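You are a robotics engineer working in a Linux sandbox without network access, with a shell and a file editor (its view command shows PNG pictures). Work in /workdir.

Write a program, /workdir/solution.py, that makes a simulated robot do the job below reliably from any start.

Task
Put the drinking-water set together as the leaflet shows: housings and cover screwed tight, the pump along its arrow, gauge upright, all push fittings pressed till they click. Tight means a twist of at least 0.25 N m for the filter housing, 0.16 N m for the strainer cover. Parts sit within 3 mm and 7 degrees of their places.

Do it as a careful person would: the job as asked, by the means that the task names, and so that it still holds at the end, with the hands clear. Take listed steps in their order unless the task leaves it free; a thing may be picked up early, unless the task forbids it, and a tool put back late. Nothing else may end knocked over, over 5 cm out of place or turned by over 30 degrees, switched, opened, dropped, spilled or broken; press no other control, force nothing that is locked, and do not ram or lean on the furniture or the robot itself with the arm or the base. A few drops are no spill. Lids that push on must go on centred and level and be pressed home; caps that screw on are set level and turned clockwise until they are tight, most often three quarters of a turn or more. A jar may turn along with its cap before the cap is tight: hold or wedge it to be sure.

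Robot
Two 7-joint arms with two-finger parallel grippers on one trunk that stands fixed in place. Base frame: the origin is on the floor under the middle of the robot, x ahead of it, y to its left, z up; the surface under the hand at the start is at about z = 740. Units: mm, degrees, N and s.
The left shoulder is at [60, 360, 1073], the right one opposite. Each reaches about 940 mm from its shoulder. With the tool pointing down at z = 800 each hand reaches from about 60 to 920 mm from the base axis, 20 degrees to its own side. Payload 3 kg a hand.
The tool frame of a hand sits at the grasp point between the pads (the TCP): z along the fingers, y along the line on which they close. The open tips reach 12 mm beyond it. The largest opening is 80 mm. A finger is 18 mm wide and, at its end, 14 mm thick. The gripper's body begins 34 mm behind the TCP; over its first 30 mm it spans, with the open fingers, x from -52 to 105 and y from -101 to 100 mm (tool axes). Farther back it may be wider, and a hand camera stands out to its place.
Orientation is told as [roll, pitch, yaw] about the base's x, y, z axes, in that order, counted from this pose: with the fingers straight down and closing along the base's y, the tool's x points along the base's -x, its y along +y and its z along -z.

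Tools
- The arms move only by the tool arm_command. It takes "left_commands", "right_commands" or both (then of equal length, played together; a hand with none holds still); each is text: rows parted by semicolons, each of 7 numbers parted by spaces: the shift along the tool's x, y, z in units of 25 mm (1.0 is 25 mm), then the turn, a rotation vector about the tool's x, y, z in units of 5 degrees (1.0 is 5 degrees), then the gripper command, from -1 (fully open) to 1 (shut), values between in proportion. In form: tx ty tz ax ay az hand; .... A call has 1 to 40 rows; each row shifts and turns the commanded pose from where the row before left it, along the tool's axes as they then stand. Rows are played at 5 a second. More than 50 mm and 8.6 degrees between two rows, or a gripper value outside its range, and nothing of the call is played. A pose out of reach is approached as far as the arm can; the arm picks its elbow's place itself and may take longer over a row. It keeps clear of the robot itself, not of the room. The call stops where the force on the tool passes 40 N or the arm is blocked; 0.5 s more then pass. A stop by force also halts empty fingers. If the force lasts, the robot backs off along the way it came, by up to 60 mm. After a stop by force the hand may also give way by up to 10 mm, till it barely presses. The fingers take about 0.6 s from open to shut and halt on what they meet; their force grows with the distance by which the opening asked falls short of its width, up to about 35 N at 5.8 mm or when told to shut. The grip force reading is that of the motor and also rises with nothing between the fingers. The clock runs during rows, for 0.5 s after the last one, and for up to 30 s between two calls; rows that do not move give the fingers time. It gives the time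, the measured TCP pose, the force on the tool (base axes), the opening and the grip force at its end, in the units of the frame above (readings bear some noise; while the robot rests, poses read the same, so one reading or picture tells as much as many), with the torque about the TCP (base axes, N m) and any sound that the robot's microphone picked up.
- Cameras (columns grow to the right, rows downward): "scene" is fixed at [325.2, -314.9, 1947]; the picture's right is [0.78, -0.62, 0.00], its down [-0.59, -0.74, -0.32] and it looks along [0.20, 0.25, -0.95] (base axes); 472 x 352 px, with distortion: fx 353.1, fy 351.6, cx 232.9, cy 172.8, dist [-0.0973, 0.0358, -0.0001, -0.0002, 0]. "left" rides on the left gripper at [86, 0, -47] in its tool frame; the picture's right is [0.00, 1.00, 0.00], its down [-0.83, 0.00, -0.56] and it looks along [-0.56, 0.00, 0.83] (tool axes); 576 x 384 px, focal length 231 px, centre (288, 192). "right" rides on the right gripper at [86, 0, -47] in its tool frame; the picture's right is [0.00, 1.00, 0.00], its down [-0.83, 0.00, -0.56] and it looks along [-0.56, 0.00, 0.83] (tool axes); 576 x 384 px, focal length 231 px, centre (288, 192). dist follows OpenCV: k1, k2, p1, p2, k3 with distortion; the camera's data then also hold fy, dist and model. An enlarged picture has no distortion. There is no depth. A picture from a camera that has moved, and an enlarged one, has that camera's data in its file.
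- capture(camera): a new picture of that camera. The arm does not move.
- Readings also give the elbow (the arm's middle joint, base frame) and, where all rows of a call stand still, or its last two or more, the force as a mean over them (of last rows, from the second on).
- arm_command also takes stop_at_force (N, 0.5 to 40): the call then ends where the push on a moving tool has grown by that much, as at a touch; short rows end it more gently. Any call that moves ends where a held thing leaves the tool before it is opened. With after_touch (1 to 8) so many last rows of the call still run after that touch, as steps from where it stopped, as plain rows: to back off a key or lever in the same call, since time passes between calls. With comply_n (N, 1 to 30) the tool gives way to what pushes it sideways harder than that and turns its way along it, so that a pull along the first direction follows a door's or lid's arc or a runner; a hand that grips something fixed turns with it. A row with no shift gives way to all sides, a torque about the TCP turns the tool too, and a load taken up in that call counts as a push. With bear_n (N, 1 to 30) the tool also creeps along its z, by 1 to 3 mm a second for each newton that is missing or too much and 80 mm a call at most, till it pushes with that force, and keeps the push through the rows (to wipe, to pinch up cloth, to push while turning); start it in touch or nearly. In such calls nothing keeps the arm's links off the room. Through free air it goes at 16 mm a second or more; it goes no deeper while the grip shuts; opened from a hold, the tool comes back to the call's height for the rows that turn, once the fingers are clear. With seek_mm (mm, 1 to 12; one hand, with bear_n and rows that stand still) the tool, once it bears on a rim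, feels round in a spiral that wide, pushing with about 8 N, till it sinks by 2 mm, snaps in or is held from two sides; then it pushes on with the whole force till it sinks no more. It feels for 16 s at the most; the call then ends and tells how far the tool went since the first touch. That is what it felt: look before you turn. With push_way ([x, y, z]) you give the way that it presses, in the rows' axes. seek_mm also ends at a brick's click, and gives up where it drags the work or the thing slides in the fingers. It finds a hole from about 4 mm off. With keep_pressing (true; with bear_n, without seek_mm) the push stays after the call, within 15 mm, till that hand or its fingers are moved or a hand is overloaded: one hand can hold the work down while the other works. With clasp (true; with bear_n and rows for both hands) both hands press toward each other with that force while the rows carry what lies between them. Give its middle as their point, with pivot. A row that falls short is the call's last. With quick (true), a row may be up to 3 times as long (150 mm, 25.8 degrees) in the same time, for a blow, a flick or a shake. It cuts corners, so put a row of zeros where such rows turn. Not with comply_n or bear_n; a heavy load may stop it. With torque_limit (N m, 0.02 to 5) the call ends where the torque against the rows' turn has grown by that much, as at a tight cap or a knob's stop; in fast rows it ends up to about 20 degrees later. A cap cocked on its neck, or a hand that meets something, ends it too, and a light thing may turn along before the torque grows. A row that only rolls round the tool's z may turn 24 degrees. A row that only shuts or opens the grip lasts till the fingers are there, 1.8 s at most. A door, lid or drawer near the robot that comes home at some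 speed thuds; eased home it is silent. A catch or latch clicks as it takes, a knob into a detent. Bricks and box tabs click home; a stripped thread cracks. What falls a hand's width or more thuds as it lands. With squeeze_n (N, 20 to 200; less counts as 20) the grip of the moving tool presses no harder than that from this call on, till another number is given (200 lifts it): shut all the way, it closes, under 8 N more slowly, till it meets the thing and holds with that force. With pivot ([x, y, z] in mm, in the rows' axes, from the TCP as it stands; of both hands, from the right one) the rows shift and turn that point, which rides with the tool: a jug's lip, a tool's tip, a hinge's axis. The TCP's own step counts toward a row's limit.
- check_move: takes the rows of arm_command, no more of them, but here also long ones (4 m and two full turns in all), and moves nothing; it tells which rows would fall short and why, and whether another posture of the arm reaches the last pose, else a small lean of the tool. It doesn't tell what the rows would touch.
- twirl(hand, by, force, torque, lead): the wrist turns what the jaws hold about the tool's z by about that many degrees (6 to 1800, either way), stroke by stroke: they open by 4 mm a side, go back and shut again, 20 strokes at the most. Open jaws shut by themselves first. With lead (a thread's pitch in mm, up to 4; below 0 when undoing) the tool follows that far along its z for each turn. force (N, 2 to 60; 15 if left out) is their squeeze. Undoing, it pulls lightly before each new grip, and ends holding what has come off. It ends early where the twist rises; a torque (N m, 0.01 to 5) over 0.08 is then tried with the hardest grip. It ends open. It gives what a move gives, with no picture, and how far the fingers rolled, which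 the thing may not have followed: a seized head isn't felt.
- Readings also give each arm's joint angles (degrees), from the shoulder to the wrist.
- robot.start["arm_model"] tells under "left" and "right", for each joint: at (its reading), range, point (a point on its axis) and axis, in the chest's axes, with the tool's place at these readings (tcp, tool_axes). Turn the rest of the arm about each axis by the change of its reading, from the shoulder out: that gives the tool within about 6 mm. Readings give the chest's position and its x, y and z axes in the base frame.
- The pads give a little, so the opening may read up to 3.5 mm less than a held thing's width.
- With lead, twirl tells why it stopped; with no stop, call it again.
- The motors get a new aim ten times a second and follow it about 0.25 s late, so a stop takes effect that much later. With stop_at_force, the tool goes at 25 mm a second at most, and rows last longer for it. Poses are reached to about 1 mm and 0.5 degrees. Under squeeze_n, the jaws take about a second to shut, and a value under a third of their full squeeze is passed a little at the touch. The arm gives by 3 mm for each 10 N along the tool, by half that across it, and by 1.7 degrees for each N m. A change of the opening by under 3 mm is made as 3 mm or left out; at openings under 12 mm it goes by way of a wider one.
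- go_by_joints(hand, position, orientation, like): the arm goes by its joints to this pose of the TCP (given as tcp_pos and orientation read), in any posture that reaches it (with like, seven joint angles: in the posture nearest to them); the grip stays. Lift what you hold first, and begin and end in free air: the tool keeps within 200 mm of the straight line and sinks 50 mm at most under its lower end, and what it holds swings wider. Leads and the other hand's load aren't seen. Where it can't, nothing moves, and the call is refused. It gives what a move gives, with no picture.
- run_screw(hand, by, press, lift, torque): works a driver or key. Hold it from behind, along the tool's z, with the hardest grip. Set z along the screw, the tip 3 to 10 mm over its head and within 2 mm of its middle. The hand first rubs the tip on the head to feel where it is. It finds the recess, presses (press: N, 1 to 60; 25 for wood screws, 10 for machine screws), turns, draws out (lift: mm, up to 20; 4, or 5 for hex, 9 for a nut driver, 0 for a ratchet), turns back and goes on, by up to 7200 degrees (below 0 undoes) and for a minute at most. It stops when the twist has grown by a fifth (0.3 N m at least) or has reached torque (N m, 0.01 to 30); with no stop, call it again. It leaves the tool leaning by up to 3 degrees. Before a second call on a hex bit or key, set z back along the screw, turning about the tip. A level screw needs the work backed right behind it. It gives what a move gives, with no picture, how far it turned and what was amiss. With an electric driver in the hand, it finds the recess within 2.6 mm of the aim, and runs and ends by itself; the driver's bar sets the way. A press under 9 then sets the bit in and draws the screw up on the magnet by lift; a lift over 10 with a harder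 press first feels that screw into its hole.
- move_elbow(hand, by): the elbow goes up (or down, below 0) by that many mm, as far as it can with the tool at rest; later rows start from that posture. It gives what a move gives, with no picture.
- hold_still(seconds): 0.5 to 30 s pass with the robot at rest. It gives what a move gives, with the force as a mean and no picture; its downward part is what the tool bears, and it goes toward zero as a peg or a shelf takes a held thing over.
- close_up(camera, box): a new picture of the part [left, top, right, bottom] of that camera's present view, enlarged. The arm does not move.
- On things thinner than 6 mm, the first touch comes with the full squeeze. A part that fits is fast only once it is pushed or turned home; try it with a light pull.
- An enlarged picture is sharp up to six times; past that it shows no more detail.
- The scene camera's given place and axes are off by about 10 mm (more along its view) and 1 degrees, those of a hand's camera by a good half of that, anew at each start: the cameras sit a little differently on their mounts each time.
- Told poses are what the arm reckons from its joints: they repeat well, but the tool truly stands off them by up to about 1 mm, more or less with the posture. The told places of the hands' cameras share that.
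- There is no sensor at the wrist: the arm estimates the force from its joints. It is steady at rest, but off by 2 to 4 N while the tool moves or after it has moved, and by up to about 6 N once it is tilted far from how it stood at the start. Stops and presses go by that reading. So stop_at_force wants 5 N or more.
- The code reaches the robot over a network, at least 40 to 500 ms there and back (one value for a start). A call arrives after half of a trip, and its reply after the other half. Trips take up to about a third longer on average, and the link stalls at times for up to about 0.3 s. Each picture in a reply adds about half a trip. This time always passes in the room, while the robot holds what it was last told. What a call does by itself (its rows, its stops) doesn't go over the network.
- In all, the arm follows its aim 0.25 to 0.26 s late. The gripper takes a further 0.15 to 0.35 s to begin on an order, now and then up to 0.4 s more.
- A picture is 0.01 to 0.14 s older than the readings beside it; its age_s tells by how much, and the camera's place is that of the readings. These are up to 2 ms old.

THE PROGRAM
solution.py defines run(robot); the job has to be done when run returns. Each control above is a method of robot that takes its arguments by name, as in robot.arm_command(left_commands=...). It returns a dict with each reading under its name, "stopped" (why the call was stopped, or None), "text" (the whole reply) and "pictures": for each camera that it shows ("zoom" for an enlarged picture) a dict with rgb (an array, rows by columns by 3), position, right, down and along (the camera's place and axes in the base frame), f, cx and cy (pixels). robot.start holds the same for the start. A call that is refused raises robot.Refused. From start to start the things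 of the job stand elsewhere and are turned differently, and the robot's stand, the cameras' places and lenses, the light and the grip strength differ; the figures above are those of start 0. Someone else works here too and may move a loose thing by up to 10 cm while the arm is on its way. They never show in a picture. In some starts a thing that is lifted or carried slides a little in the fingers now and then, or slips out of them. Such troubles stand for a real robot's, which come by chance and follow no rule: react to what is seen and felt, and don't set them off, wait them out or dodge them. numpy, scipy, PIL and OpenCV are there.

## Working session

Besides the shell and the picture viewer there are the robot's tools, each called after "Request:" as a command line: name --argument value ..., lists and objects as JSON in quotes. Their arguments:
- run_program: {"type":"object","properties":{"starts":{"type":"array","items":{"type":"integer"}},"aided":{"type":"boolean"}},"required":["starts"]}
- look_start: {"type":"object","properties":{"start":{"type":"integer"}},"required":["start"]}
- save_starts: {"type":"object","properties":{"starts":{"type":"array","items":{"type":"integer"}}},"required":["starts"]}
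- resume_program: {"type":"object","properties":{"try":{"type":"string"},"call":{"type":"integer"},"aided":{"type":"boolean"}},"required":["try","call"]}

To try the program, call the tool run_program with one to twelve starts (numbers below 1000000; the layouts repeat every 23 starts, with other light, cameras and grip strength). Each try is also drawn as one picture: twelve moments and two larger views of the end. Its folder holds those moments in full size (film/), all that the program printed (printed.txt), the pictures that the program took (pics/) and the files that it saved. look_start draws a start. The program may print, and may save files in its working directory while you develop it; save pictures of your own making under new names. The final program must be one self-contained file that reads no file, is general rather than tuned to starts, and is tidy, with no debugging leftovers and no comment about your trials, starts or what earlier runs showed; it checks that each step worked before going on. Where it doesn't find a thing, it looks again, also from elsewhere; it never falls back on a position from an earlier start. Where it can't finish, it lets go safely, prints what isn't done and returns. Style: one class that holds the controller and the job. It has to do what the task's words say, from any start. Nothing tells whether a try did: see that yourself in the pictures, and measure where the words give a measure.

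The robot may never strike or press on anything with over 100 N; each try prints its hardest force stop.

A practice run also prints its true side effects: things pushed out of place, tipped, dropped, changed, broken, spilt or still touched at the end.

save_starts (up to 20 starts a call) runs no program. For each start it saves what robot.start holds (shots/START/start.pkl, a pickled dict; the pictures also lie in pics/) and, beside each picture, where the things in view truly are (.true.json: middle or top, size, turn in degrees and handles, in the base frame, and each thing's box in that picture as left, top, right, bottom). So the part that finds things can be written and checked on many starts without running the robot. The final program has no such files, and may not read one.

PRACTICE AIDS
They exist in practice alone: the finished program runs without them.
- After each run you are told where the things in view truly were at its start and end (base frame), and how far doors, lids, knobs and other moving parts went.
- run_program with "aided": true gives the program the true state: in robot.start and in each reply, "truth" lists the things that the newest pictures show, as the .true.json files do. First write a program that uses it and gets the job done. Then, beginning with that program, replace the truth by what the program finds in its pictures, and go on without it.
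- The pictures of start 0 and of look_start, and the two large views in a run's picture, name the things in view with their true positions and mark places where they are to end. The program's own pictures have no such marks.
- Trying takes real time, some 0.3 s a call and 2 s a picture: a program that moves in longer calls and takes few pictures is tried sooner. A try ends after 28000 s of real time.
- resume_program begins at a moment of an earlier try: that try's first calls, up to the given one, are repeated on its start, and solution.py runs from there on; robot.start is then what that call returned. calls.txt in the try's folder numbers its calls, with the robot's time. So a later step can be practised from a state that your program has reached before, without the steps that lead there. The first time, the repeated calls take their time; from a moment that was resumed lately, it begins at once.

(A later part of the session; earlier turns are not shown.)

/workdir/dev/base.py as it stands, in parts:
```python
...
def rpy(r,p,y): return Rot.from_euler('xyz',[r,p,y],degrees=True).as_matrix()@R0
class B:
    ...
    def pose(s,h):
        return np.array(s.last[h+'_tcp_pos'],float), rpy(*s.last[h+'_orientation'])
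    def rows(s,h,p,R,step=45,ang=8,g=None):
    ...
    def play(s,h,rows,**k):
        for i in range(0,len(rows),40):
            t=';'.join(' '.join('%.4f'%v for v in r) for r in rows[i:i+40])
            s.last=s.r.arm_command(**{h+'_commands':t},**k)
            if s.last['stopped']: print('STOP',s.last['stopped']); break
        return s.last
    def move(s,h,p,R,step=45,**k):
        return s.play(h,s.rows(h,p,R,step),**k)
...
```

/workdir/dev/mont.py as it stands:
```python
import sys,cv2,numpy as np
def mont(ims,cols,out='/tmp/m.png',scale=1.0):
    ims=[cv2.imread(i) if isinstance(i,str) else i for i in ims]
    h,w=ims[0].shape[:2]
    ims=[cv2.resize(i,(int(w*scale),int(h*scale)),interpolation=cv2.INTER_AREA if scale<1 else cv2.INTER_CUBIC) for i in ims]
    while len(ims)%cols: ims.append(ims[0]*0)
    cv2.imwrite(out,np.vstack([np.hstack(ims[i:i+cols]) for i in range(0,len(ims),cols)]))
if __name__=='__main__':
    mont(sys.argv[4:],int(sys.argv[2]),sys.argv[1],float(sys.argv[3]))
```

View /tmp/m.png

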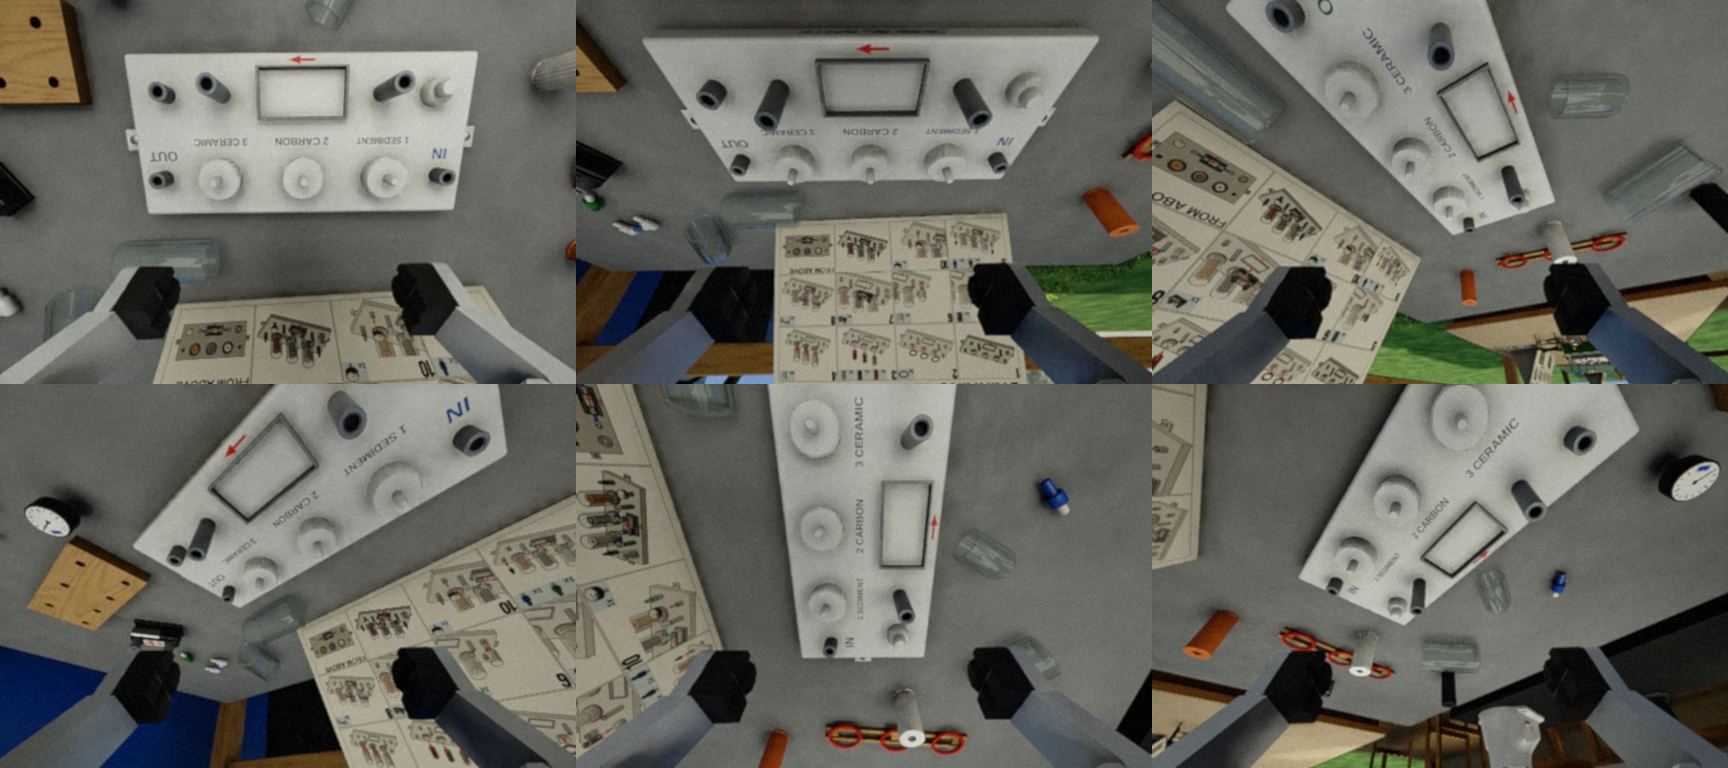

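View /tmp/m2.png

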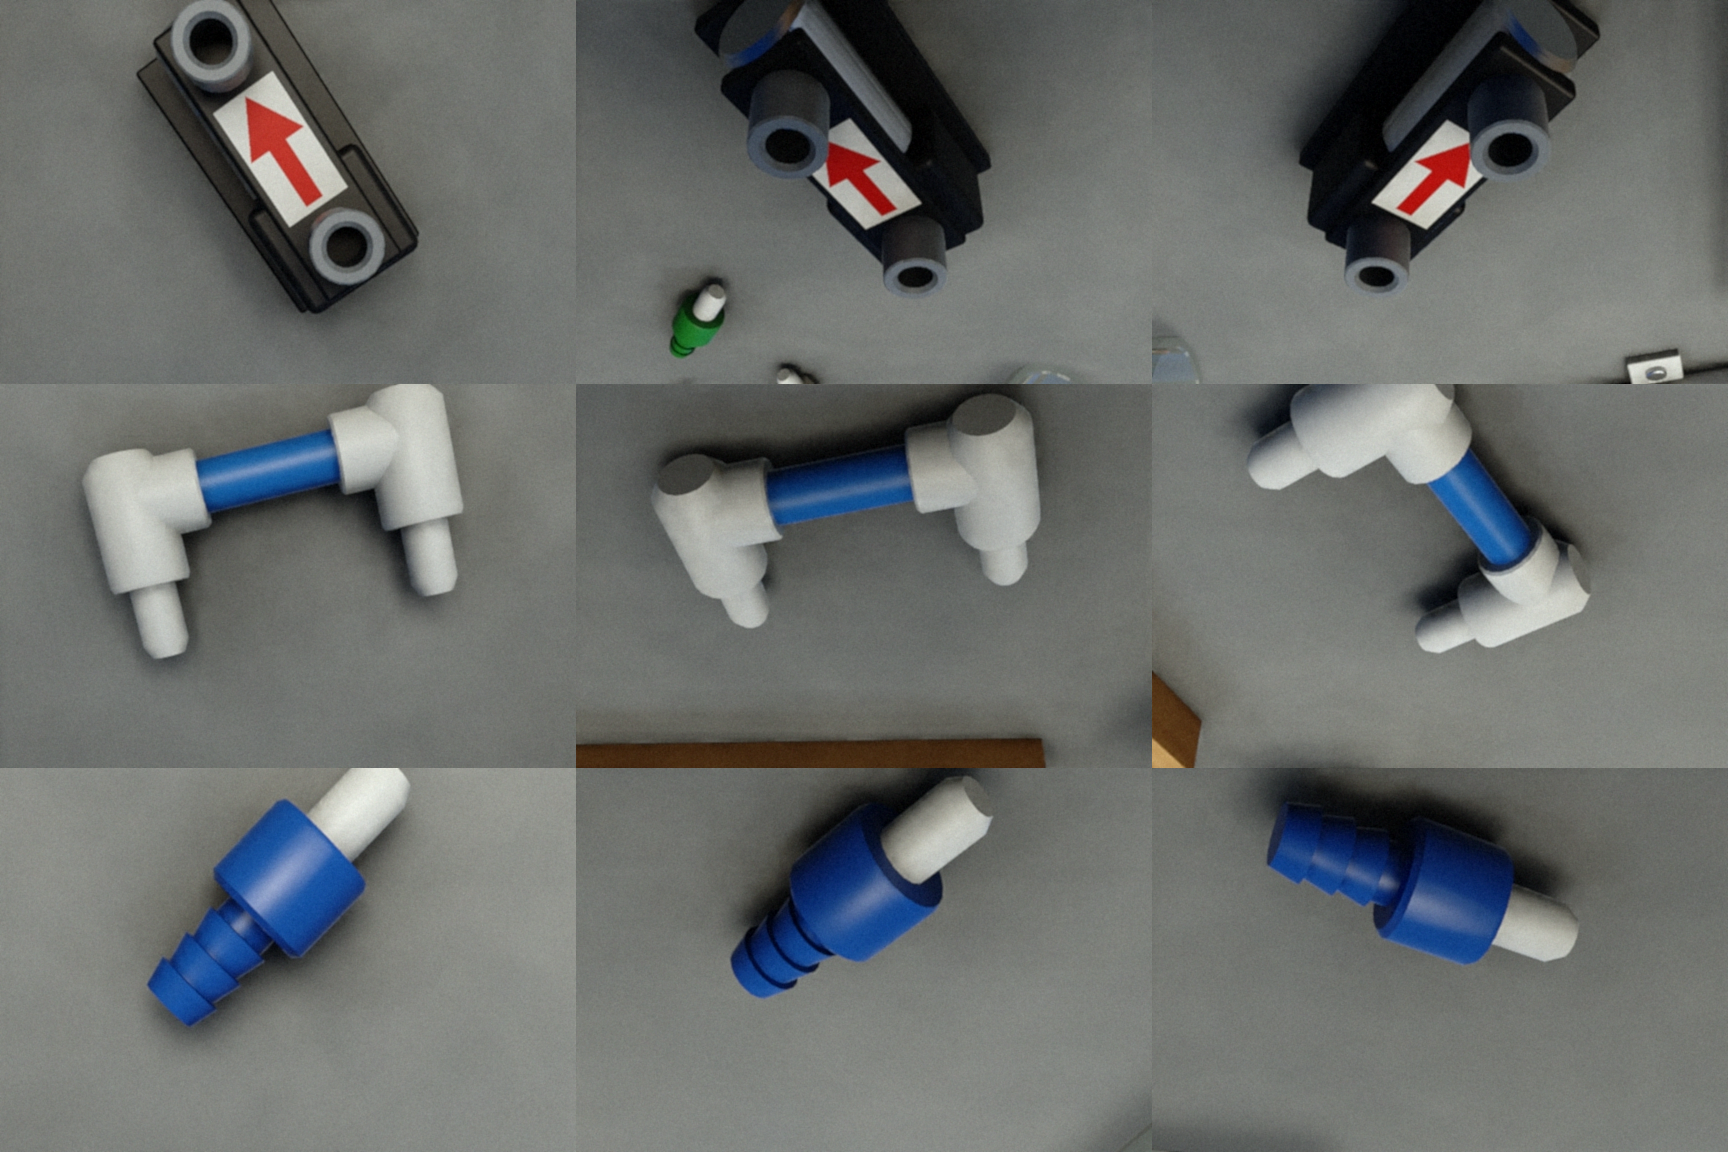

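View /tmp/m3.png

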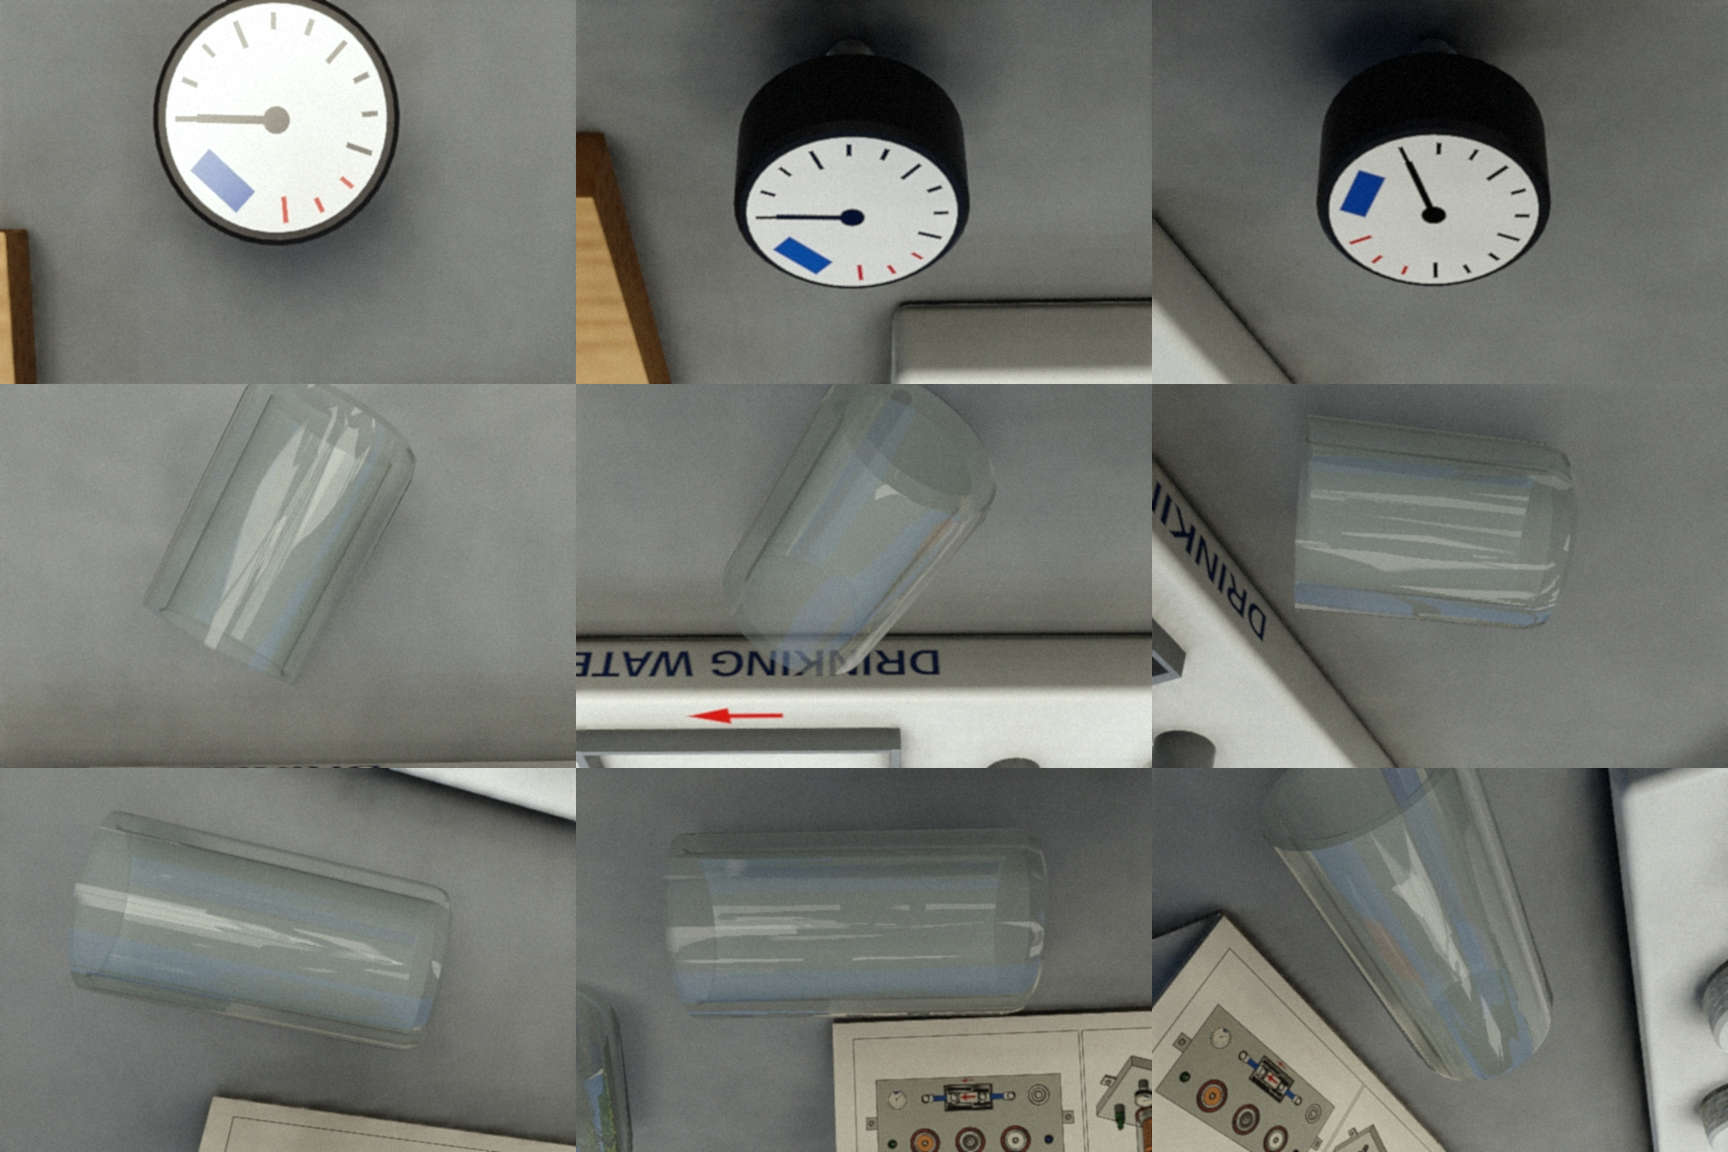

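View /tmp/m4.png

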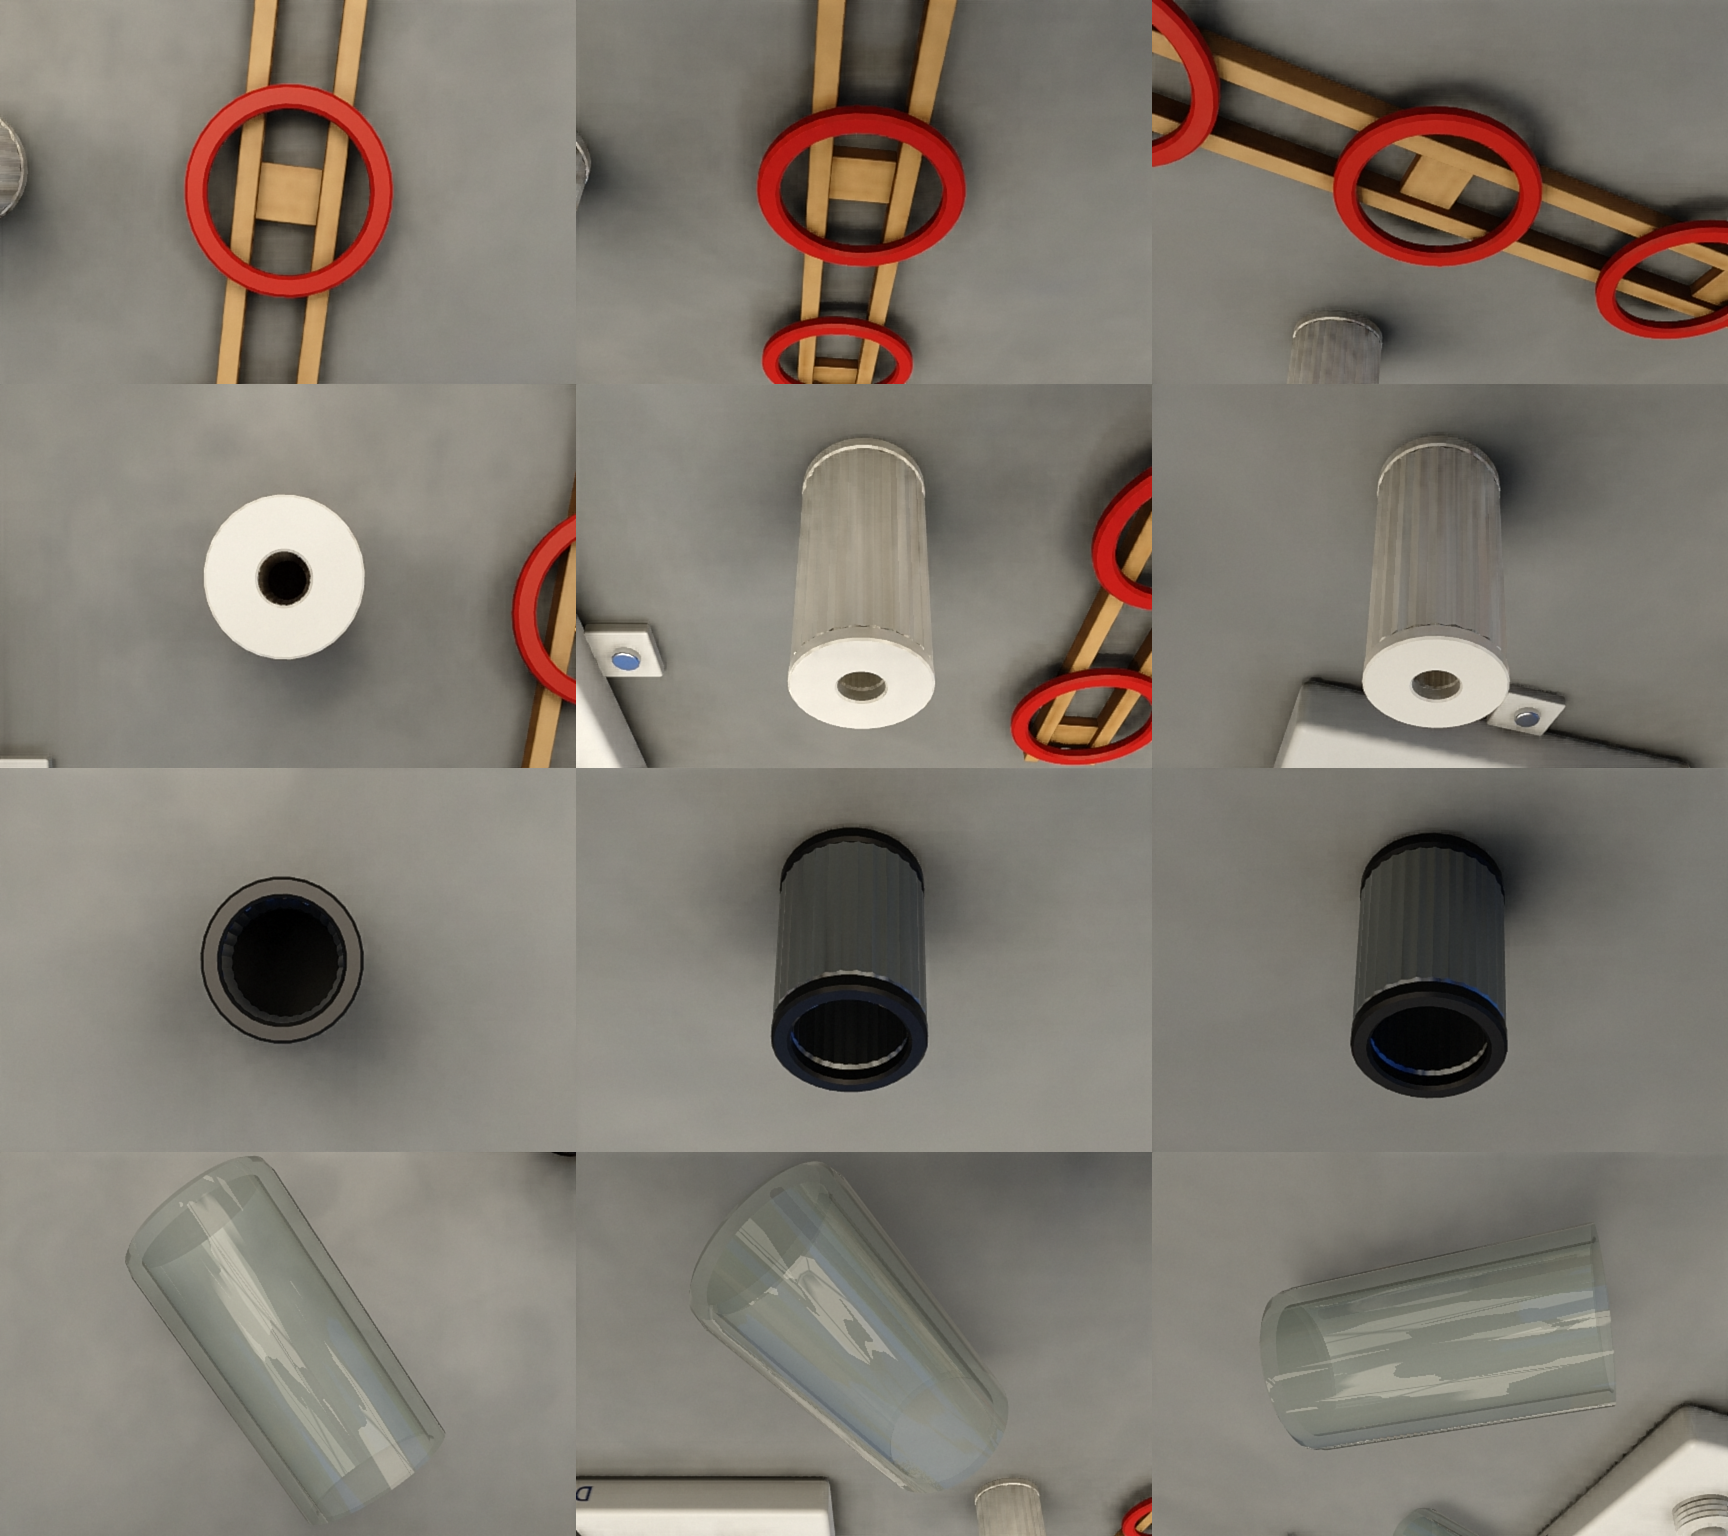

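```bash
cd /workdir; cat runs/003_start1/pics/000_right.json; echo; cat shots/1/pics/000_right.json; echo; python3 dev/mont.py /tmp/m.png 5 0.62 $(for i in $(seq 0 19); do echo shots/$i/pics/000_right.png; done)
```

```text
{"position": [509.3, -186.3, 1146.7], "right": [0.0015, 1.0, 0.0001], "down": [0.8273, -0.0013, 0.5618], "along": [0.5618, -0.0007, -0.8273], "f": 231.3, "cx": 288.0, "cy": 192.0, "age_s": 0.039}
{"position": [509.3, -186.3, 1146.7], "right": [0.0015, 1.0, 0.0001], "down": [0.8273, -0.0013, 0.5618], "along": [0.5618, -0.0007, -0.8273], "f": 231.3, "cx": 288.0, "cy": 192.0, "age_s": 0.039}
```

View /tmp/m.png

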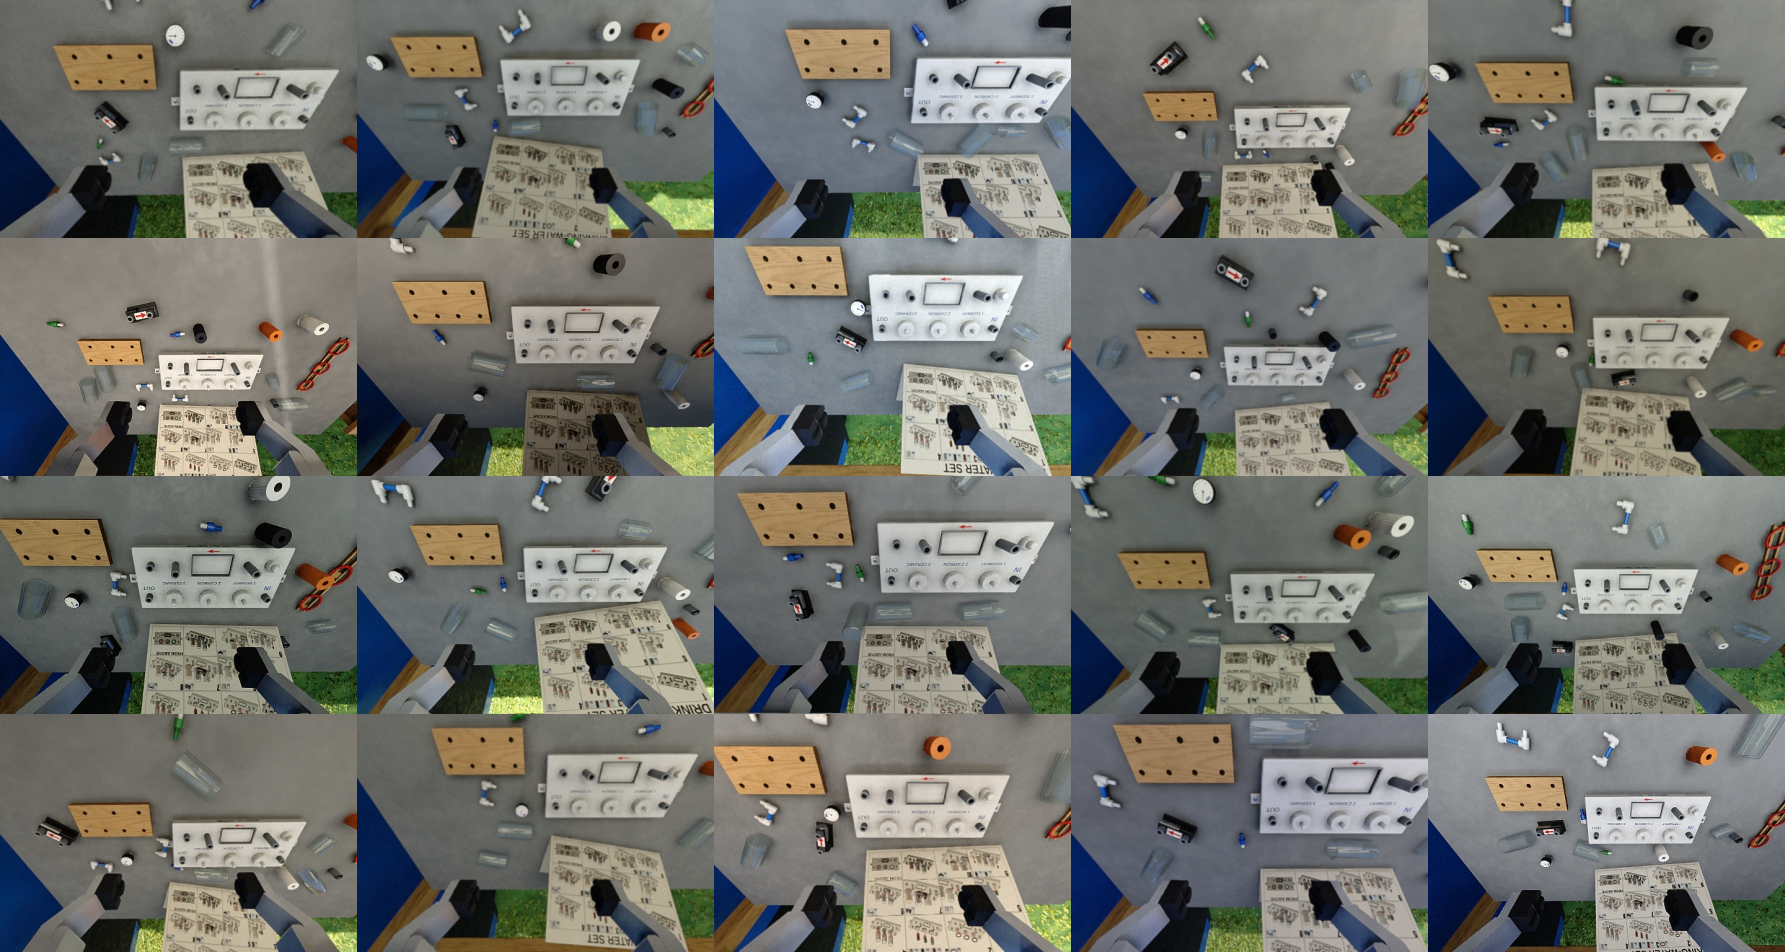

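```bash
cd /workdir; cat > dev/ba.py <<'EOF'
import cv2,glob,json,sys,numpy as np
from scipy.spatial.transform import Rotation as Rot
from scipy.optimize import least_squares
np.set_printoptions(precision=3,suppress=True,linewidth=200)
def load(f):
    d=json.load(open(f[:-4]+'.json')); d={k:np.array(v) if isinstance(v,list) else v for k,v in d.items()}
    d['rgb']=cv2.imread(f)[:,:,::-1].copy(); return d
def cam(p,x):
    R=np.array([p['right'],p['down'],p['along']]).T
    U,_,V=np.linalg.svd(R); R=U@V
    return p['position']+R@x[:3], R@Rot.from_rotvec(np.radians(x[3:6])).as_matrix(), p['f']*(1+x[6])
def rays(p,x,uv):
    c,R,f=cam(p,x); d=np.c_[(uv[:,0]-p['cx'])/f,(uv[:,1]-p['cy'])/f,np.ones(len(uv))]@R.T
    return c,d/np.linalg.norm(d,axis=1)[:,None]
def ortho(p,x,z,x0,x1,y0,y1,s):
    c,R,f=cam(p,x)
    X,Y=np.meshgrid(np.arange(x1,x0,-s),np.arange(y1,y0,-s),indexing='ij')
    d=(np.stack([X,Y,X*0+z],-1)-c)@R
    ok=d[...,2]>10
    u=np.where(ok,p['cx']+f*d[...,0]/d[...,2],-9); v=np.where(ok,p['cy']+f*d[...,1]/d[...,2],-9)
    return u.astype('f4'),v.astype('f4')
if __name__=='__main__':
    P=[load(f) for f in sorted(glob.glob(sys.argv[1]+'/pics/*_'+sys.argv[2]+'.png'))]
    sift=cv2.SIFT_create(contrastThreshold=0.02)
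    F=[]
    for p in P:
        u,v=ortho(p,np.zeros(7),760,400,1050,-600,600,0.8)
        g=cv2.remap(cv2.cvtColor(p['rgb'],cv2.COLOR_RGB2GRAY),u,v,cv2.INTER_CUBIC)
        m=((u>5)&(u<570)&(v>5)&(v<255)).astype('u1')
        k,d=sift.detectAndCompute(g,m)
        pt=np.array([q.pt for q in k],'f4').reshape(-1,2)
        uv=np.c_[cv2.remap(u,pt[:,:1],pt[:,1:],1),cv2.remap(v,pt[:,:1],pt[:,1:],1)] if len(k) else pt
        F.append((uv,d,pt))
    M=[]
    for i in range(len(P)):
        for j in range(i):
            if len(F[i][0])<5 or len(F[j][0])<5: continue
            m=[a for a,b in cv2.BFMatcher().knnMatch(F[i][1],F[j][1],k=2) if a.distance<.7*b.distance and np.linalg.norm(F[i][2][a.queryIdx]-F[j][2][a.trainIdx])<60]
            if len(m)>5: M.append((i,j,F[i][0][[a.queryIdx for a in m]],F[j][0][[a.trainIdx for a in m]]))
    print(len(M),sum(len(m[2]) for m in M))
    def res(x):
        o=[]
        for i,j,a,b in M:
            c1,d1=rays(P[i],x,a);c2,d2=rays(P[j],x,b)
            n=np.cross(d1,d2); n/=np.linalg.norm(n,axis=1)[:,None]
            o.append(n@(c1-c2))
        return np.concatenate(o)
    x=np.zeros(7)
    for s in (3,1,.5):
        x=least_squares(res,x,loss='cauchy',f_scale=s).x; print(x,np.median(abs(res(x))))
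EOF
python3 dev/ba.py runs/006_start0 right; python3 dev/ba.py runs/006_start0 left
```

```text
103 2252
[ 0.942  7.824 11.904 -0.205  0.358  0.556  0.003] 0.3140102040824644
[ 0.943  7.881 12.136 -0.184  0.365  0.545  0.002] 0.30769561367811615
[ 0.947  7.897 12.188 -0.176  0.364  0.543  0.002] 0.30636990032008127
40 687
[ 4.278 -0.543  3.361  0.039 -0.721 -0.211  0.004] 0.7090238905172224
[ 3.939 -0.866  4.478  0.039 -0.654 -0.242  0.001] 0.6911927298600699
[ 3.842 -0.973  4.715  0.023 -0.631 -0.249 -0.   ] 0.7100057011394836
```

```bash
cd /workdir; cat dev/base.py > solution.py; cat >> solution.py <<'EOF'
def run(robot):
    np.set_printoptions(precision=2,suppress=True,linewidth=200)
    b=B(robot); h='right'
    b.move('left',[450,450,1050],rpy(0,0,0))
    b.move(h,[560,-600,950],rpy(0,0,0))
    print(b.last['text'])
    def show(t): print(t,b.last['time'],b.last[h+'_tcp_pos'],b.last[h+'_orientation'],b.last[h+'_force'])
    b.last=robot.hold_still(seconds=1); show('still')
    b.play(h,[[0,0,0,0,0,0,-1]]); show('zero')
    for i in range(4):
        b.move(h,[560,-600,950],rpy(0,0,0)); show('again')
    for d in (.5,.5,.5,.5,-.5,-.5,-.5,-.5,2,-2):
        b.play(h,[[d/25,0,0,0,0,0,-1]]); show('dx %.1f'%d)
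    def probe(R,P,z0,tag,g=-1):
        b.g[h]=g
        b.move(h,[P[0],P[1],900],R); b.move(h,[P[0],P[1],z0],R)
        p,Rm=b.pose(h)
        b.play(h,b.rows(h,[P[0],P[1],735],R,step=3),stop_at_force=6)
        show(tag); p,Rm=b.pose(h)
        print('   down in tool',Rm.T@[0,0,-1],'height',p[2]-740,b.last[h+'_ft_torque'],b.last[h+'_joint angles'])
        b.move(h,[P[0],P[1],900],R)
    Z=lambda a:Rot.from_euler('z',a,degrees=True).as_matrix()
    probe(rpy(0,0,0),[560,-620],770,'vertical')
    probe(rpy(0,0,0),[560,-620],770,'vertical shut',1)
    for t in (20,35,45,55,65,75):
        probe(Z(0)@rpy(0,-t,0),[680,-640],790+t*1.1,'camera low %d'%t) if t<50 else None
    b.move(h,[620,-620,950],Z(90)@rpy(0,0,0)); b.move(h,[620,-620,950],Z(160)@rpy(0,0,0))
    for t in (20,35,45,55,65,75):
        probe(Z(160)@rpy(0,t,0),[700,-640],770+t*.6,'camera high %d'%t)
    b.move(h,[620,-620,950],Z(70)@rpy(0,0,0))
    for t in (10,20,30,45):
        probe(Z(70)@rpy(t,0,0),[660,-640],790+t,'roll %d'%t,.5)
EOF
```

```text
(no output)
```

Request:
run_program --starts '[0]'

```text
start 0: the program ran to its end; ended at 151 s after 85 calls; force stops 0; side effects: none; picture: runs/007_start0/film.png
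truly, at the start (base frame, mm): seal ring middle [522.0, 329.0, 750.0], turned -96.0 degrees; white cartridge middle [604.0, 225.0, 775.0], turned -85.0 degrees; seal ring middle [612.0, 319.0, 750.0], turned -96.0 degrees; black cartridge middle [384.0, 249.0, 775.0], turned -12.0 degrees; seal ring middle [701.0, 309.0, 750.0], turned -96.0 degrees; orange cartridge middle [819.0, 322.0, 775.0], turned -74.0 degrees; strainer mesh middle [583.0, 463.0, 757.0], turned 6.0 degrees; filter housing middle [918.0, -346.0, 768.0], turned 166.0 degrees; filter housing middle [815.0, -208.0, 768.0], turned -89.0 degrees; filter housing middle [466.0, 149.0, 768.0], turned 35.0 degrees; strainer cover middle [528.0, -16.0, 760.0], turned -29.0 degrees; water pump middle [715.0, -421.0, 765.0], turned -146.0 degrees; link pipe middle [449.0, -337.0, 748.0], turned -78.0 degrees; blue hose tail middle [456.0, -80.0, 749.0], turned 45.0 degrees; link pipe middle [890.0, -476.0, 748.0], turned 110.0 degrees; green hose tail middle [817.0, -488.0, 749.0], turned 60.0 degrees
truly, at the end (base frame, mm): seal ring middle [522.0, 329.0, 750.0], turned -96.0 degrees; white cartridge middle [604.0, 225.0, 775.0], turned -85.0 degrees; seal ring middle [612.0, 319.0, 750.0], turned -96.0 degrees; black cartridge middle [384.0, 249.0, 775.0], turned -12.0 degrees; seal ring middle [701.0, 309.0, 750.0], turned -96.0 degrees; orange cartridge middle [819.0, 322.0, 775.0], turned -74.0 degrees; strainer mesh middle [583.0, 463.0, 757.0], turned 6.0 degrees; filter housing middle [918.0, -346.0, 768.0], turned 166.0 degrees; filter housing middle [815.0, -208.0, 768.0], turned -89.0 degrees; filter housing middle [466.0, 149.0, 768.0], turned 35.0 degrees; strainer cover middle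 [528.0, -16.0, 760.0], turned -29.0 degrees; water pump middle [715.0, -421.0, 765.0], turned -146.0 degrees; link pipe middle [449.0, -337.0, 748.0], turned -78.0 degrees; blue hose tail middle [456.0, -80.0, 749.0], turned 45.0 degrees; link pipe middle [890.0, -476.0, 748.0], turned 110.0 degrees; green hose tail middle [817.0, -488.0, 749.0], turned 60.0 degrees
era high 35 81.2 [699.8, -639.1, 755.2] [-0.1, 35.1, 159.8] [-1.5, 2.1, 1.4]
   down in tool [-0.58  0.    0.82] height 15.200000000000045 [-0.24, 0.07, -0.11] [-23.7, 52.0, -6.5, 105.8, -34.2, -15.4, -149.9]
STOP stopped in row 16 (right hand): the force on the tool changed by as much as was asked; the commanded pose now lies on the row's line, as far along as the tool got
camera high 45 89.1 [699.2, -641.0, 755.0] [-0.1, 44.5, 159.7] [-2.7, 1.7, 1.7]
   down in tool [-0.7   0.    0.71] height 15.0 [-0.2, 0.05, -0.1] [-13.4, 57.0, -18.0, 106.7, -25.7, -30.9, -149.0]
camera high 55 95.9 [701.4, -641.9, 886.6] [-0.4, 54.6, 159.6] [-3.1, 1.5, 1.1]
   down in tool [-0.82  0.    0.58] height 146.60000000000002 [-0.11, 0.11, -0.01] [-37.6, 40.8, 15.2, 119.1, 1.5, -33.0, -192.5]
camera high 65 100.6 [701.4, -640.8, 897.0] [-0.2, 55.1, 159.8] [-2.8, 1.7, 0.2]
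   down in tool [-0.82  0.    0.57] height 157.0 [-0.13, -0.07, -0.1] [-33.3, 38.8, 9.6, 119.8, -2.4, -32.9, -186.1]
camera high 75 114.6 [710.2, -652.0, 851.9] [-3.0, 54.5, 159.7] [-3.1, 2.2, 0.1]
   down in tool [-0.81  0.03  0.58] height 111.89999999999998 [-0.13, -0.01, -0.28] [-50.2, 50.5, 29.6, 114.1, 4.6, -33.1, -207.6]
STOP stopped in row 17 (right hand): the force on the tool changed by as much as was asked; the commanded pose now lies on the row's line, as far along as the tool got
roll 10 125.6 [659.9, -640.8, 756.1] [9.9, -0.1, 70.2] [-0.3, 1.1, 2.5]
   down in tool [ 0.   -0.17  0.99] height 16.100000000000023 [-0.01, -0.04, -0.02] [8.4, 62.1, -42.6, 85.8, 43.6, 60.8, -117.4]
STOP stopped in row 20 (right hand): the force on the tool changed by as much as was asked; the commanded pose now lies on the row's line, as far along as the tool got
roll 20 133.8 [661.2, -640.9, 760.1] [20.2, 0.1, 70.3] [-0.2, 0.4, 2.1]
   down in tool [-0.   -0.35  0.94] height 20.100000000000023 [-0.06, -0.1, -0.05] [3.3, 66.7, -41.6, 72.8, 37.3, 75.8, -112.2]
STOP stopped in row 22 (right hand): the force on the tool changed by as much as was asked; the commanded pose now lies on the row's line, as far along as the tool got
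roll 30 142.4 [661.4, -640.8, 762.9] [30.3, 0.1, 70.0] [0.4, -0.1, 1.1]
   down in tool [-0.   -0.5   0.86] height 22.899999999999977 [0.09, -0.03, 0.06] [-4.2, 74.1, -39.5, 53.9, 33.3, 92.8, -107.1]
roll 45 150.1 [655.4, -637.0, 865.6] [39.3, -0.2, 69.9] [0.0, 0.1, 1.0]
   down in tool [ 0.   -0.63  0.77] height 125.60000000000002 [0.08, -0.09, 0.06] [-19.3, 74.7, -16.7, 28.0, 11.6, 117.4, -97.9]
```

```bash
cd /workdir; cat runs/007_start0/printed.txt
```

```text
time: 5.8
left_tcp_pos: [451.0, 449.5, 1049.3]
left_orientation: [0.0, 0.0, 0.0]
left_force: [-0.3, 2.1, -0.3]
left_ft_torque: [-0.22, -0.26, 0.04]
left_grip_width: 80.0
left_finger_force: 0.0
left_joint angles: [-5.8, -24.4, -6.8, 147.0, -3.3, 57.3, -10.2]
left_elbow: [3.1, 364.0, 1395.0]
right_tcp_pos: [560.5, -598.1, 950.1]
right_orientation: [0.0, 0.0, 0.0]
right_force: [-0.8, 1.7, -0.8]
right_ft_torque: [-0.09, 0.04, -0.06]
right_grip_width: 80.0
right_finger_force: 0.0
right_joint angles: [-11.4, 10.3, -14.2, 124.9, 3.6, 45.1, -27.9]
right_elbow: [189.1, -407.0, 1369.9]
right joints allow a turn about the tool's z of: [150.0, -180.0]
chest position: [0.0, -0.0, 1072.9]
chest axes: [[1.0, 0.0, 0.0], [0.0, 1.0, 0.0], [0.0, 0.0, 1.0]]
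still 7.5 [560.5, -598.0, 950.1] [0.0, 0.0, 0.0] [-0.9, 1.5, -0.9]
zero 9.1 [559.8, -599.1, 950.1] [0.0, 0.0, 0.0] [-0.4, 2.3, -0.9]
again 9.9 [559.8, -600.5, 949.9] [0.0, 0.0, 0.0] [-1.0, 3.0, -0.6]
again 10.8 [559.8, -600.4, 949.9] [0.0, 0.0, 0.0] [-1.1, 3.1, -0.6]
again 11.7 [560.6, -599.5, 950.4] [0.0, 0.0, 0.0] [-1.3, 2.1, -0.5]
again 12.5 [560.0, -600.4, 950.1] [0.0, 0.0, 0.0] [-0.5, 2.0, -0.5]
dx 0.5 13.4 [559.3, -599.8, 950.3] [0.0, 0.0, 0.0] [-0.1, 1.9, -0.5]
dx 0.5 14.2 [559.3, -599.9, 950.3] [0.0, 0.0, 0.0] [0.0, 1.9, -0.4]
dx 0.5 15.1 [558.3, -600.0, 950.1] [0.0, 0.0, 0.0] [0.5, 2.1, 0.5]
dx 0.5 16.0 [558.5, -599.7, 949.9] [0.0, 0.0, 0.0] [0.4, 1.9, 0.4]
dx -0.5 16.9 [558.5, -599.7, 949.9] [0.0, 0.0, 0.0] [0.4, 2.0, 0.2]
dx -0.5 17.8 [558.5, -599.7, 949.9] [0.0, 0.0, 0.0] [0.3, 2.1, 0.3]
dx -0.5 18.6 [559.1, -600.3, 949.8] [0.0, 0.0, 0.0] [-0.2, 2.4, 0.6]
dx -0.5 19.5 [559.8, -599.4, 949.9] [0.0, 0.0, 0.0] [-0.6, 1.9, 0.4]
dx 2.0 20.4 [557.9, -599.9, 949.8] [0.0, 0.0, 0.0] [-0.2, 1.8, 0.1]
dx -2.0 21.3 [559.2, -599.9, 949.9] [0.0, 0.0, 0.0] [-0.5, 2.1, -0.1]
STOP stopped in row 8 (right hand): the force on the tool changed by as much as was asked; the commanded pose now lies on the row's line, as far along as the tool got
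vertical 25.9 [559.8, -620.2, 752.5] [0.0, 0.0, 0.0] [0.2, 1.0, 1.3]
   down in tool [0. 0. 1.] height 12.5 [-0.05, 0.11, -0.08] [-17.7, 36.1, -8.6, 121.4, 12.9, 23.3, -36.5]
STOP stopped in row 8 (right hand): the force on the tool changed by as much as was asked; the commanded pose now lies on the row's line, as far along as the tool got
vertical shut 32.5 [559.9, -619.9, 752.5] [-0.1, 0.1, -0.1] [0.0, 0.6, 0.9]
   down in tool [-0.  0.  1.] height 12.5 [-0.11, 0.02, 0.0] [-17.8, 36.1, -8.4, 121.4, 12.4, 23.3, -36.0]
STOP stopped in row 22 (right hand): the force on the tool changed by as much as was asked; the commanded pose now lies on the row's line, as far along as the tool got
camera low 20 41.9 [680.0, -640.2, 754.8] [0.1, -20.1, -0.3] [-1.3, 0.9, 0.8]
   down in tool [ 0.34 -0.    0.94] height 14.799999999999955 [-0.11, -0.01, -0.2] [-26.7, 46.8, 4.1, 105.2, 28.0, 10.9, -50.8]
STOP stopped in row 27 (right hand): the force on the tool changed by as much as was asked; the commanded pose now lies on the row's line, as far along as the tool got
camera low 35 51.8 [679.2, -640.6, 755.3] [0.0, -35.0, -0.1] [-1.1, 1.1, 1.7]
   down in tool [0.57 0.   0.82] height 15.299999999999955 [-0.13, 0.0, -0.06] [-51.0, 53.8, 33.2, 107.6, 43.3, -8.9, -81.5]
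STOP stopped in row 24 (right hand): the force on the tool changed by as much as was asked; the commanded pose now lies on the row's line, as far along as the tool got
camera low 45 61.0 [679.9, -641.1, 773.0] [0.1, -45.0, 0.1] [-2.5, -0.3, 0.5]
   down in tool [ 0.71 -0.    0.71] height 33.0 [-0.01, -0.05, 0.03] [-70.7, 67.9, 56.3, 109.6, 41.8, -21.7, -100.2]
STOP stopped in row 12 (right hand): the force on the tool changed by as much as was asked; the commanded pose now lies on the row's line, as far along as the tool got
camera high 20 73.8 [699.8, -639.8, 754.6] [0.0, 20.0, 160.1] [-1.7, 0.3, 1.4]
   down in tool [-0.34  0.    0.94] height 14.600000000000023 [-0.02, -0.1, 0.03] [-37.6, 50.1, 11.9, 101.7, -30.4, 10.4, -162.4]
STOP stopped in row 15 (right hand): the force on the tool changed by as much as was asked; the commanded pose now lies on the row's line, as far along as the tool got
camera high 35 81.2 [699.8, -639.1, 755.2] [-0.1, 35.1, 159.8] [-1.5, 2.1, 1.4]
   down in tool [-0.58  0.    0.82] height 15.200000000000045 [-0.24, 0.07, -0.11] [-23.7, 52.0, -6.5, 105.8, -34.2, -15.4, -149.9]
STOP stopped in row 16 (right hand): the force on the tool changed by as much as was asked; the commanded pose now lies on the row's line, as far along as the tool got
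camera high 45 89.1 [699.2, -641.0, 755.0] [-0.1, 44.5, 159.7] [-2.7, 1.7, 1.7]
   down in tool [-0.7   0.    0.71] height 15.0 [-0.2, 0.05, -0.1] [-13.4, 57.0, -18.0, 106.7, -25.7, -30.9, -149.0]
camera high 55 95.9 [701.4, -641.9, 886.6] [-0.4, 54.6, 159.6] [-3.1, 1.5, 1.1]
   down in tool [-0.82  0.    0.58] height 146.60000000000002 [-0.11, 0.11, -0.01] [-37.6, 40.8, 15.2, 119.1, 1.5, -33.0, -192.5]
camera high 65 100.6 [701.4, -640.8, 897.0] [-0.2, 55.1, 159.8] [-2.8, 1.7, 0.2]
   down in tool [-0.82  0.    0.57] height 157.0 [-0.13, -0.07, -0.1] [-33.3, 38.8, 9.6, 119.8, -2.4, -32.9, -186.1]
camera high 75 114.6 [710.2, -652.0, 851.9] [-3.0, 54.5, 159.7] [-3.1, 2.2, 0.1]
   down in tool [-0.81  0.03  0.58] height 111.89999999999998 [-0.13, -0.01, -0.28] [-50.2, 50.5, 29.6, 114.1, 4.6, -33.1, -207.6]
STOP stopped in row 17 (right hand): the force on the tool changed by as much as was asked; the commanded pose now lies on the row's line, as far along as the tool got
roll 10 125.6 [659.9, -640.8, 756.1] [9.9, -0.1, 70.2] [-0.3, 1.1, 2.5]
   down in tool [ 0.   -0.17  0.99] height 16.100000000000023 [-0.01, -0.04, -0.02] [8.4, 62.1, -42.6, 85.8, 43.6, 60.8, -117.4]
STOP stopped in row 20 (right hand): the force on the tool changed by as much as was asked; the commanded pose now lies on the row's line, as far along as the tool got
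roll 20 133.8 [661.2, -640.9, 760.1] [20.2, 0.1, 70.3] [-0.2, 0.4, 2.1]
   down in tool [-0.   -0.35  0.94] height 20.100000000000023 [-0.06, -0.1, -0.05] [3.3, 66.7, -41.6, 72.8, 37.3, 75.8, -112.2]
STOP stopped in row 22 (right hand): the force on the tool changed by as much as was asked; the commanded pose now lies on the row's line, as far along as the tool got
roll 30 142.4 [661.4, -640.8, 762.9] [30.3, 0.1, 70.0] [0.4, -0.1, 1.1]
   down in tool [-0.   -0.5   0.86] height 22.899999999999977 [0.09, -0.03, 0.06] [-4.2, 74.1, -39.5, 53.9, 33.3, 92.8, -107.1]
roll 45 150.1 [655.4, -637.0, 865.6] [39.3, -0.2, 69.9] [0.0, 0.1, 1.0]
   down in tool [ 0.   -0.63  0.77] height 125.60000000000002 [0.08, -0.09, 0.06] [-19.3, 74.7, -16.7, 28.0, 11.6, 117.4, -97.9]
```

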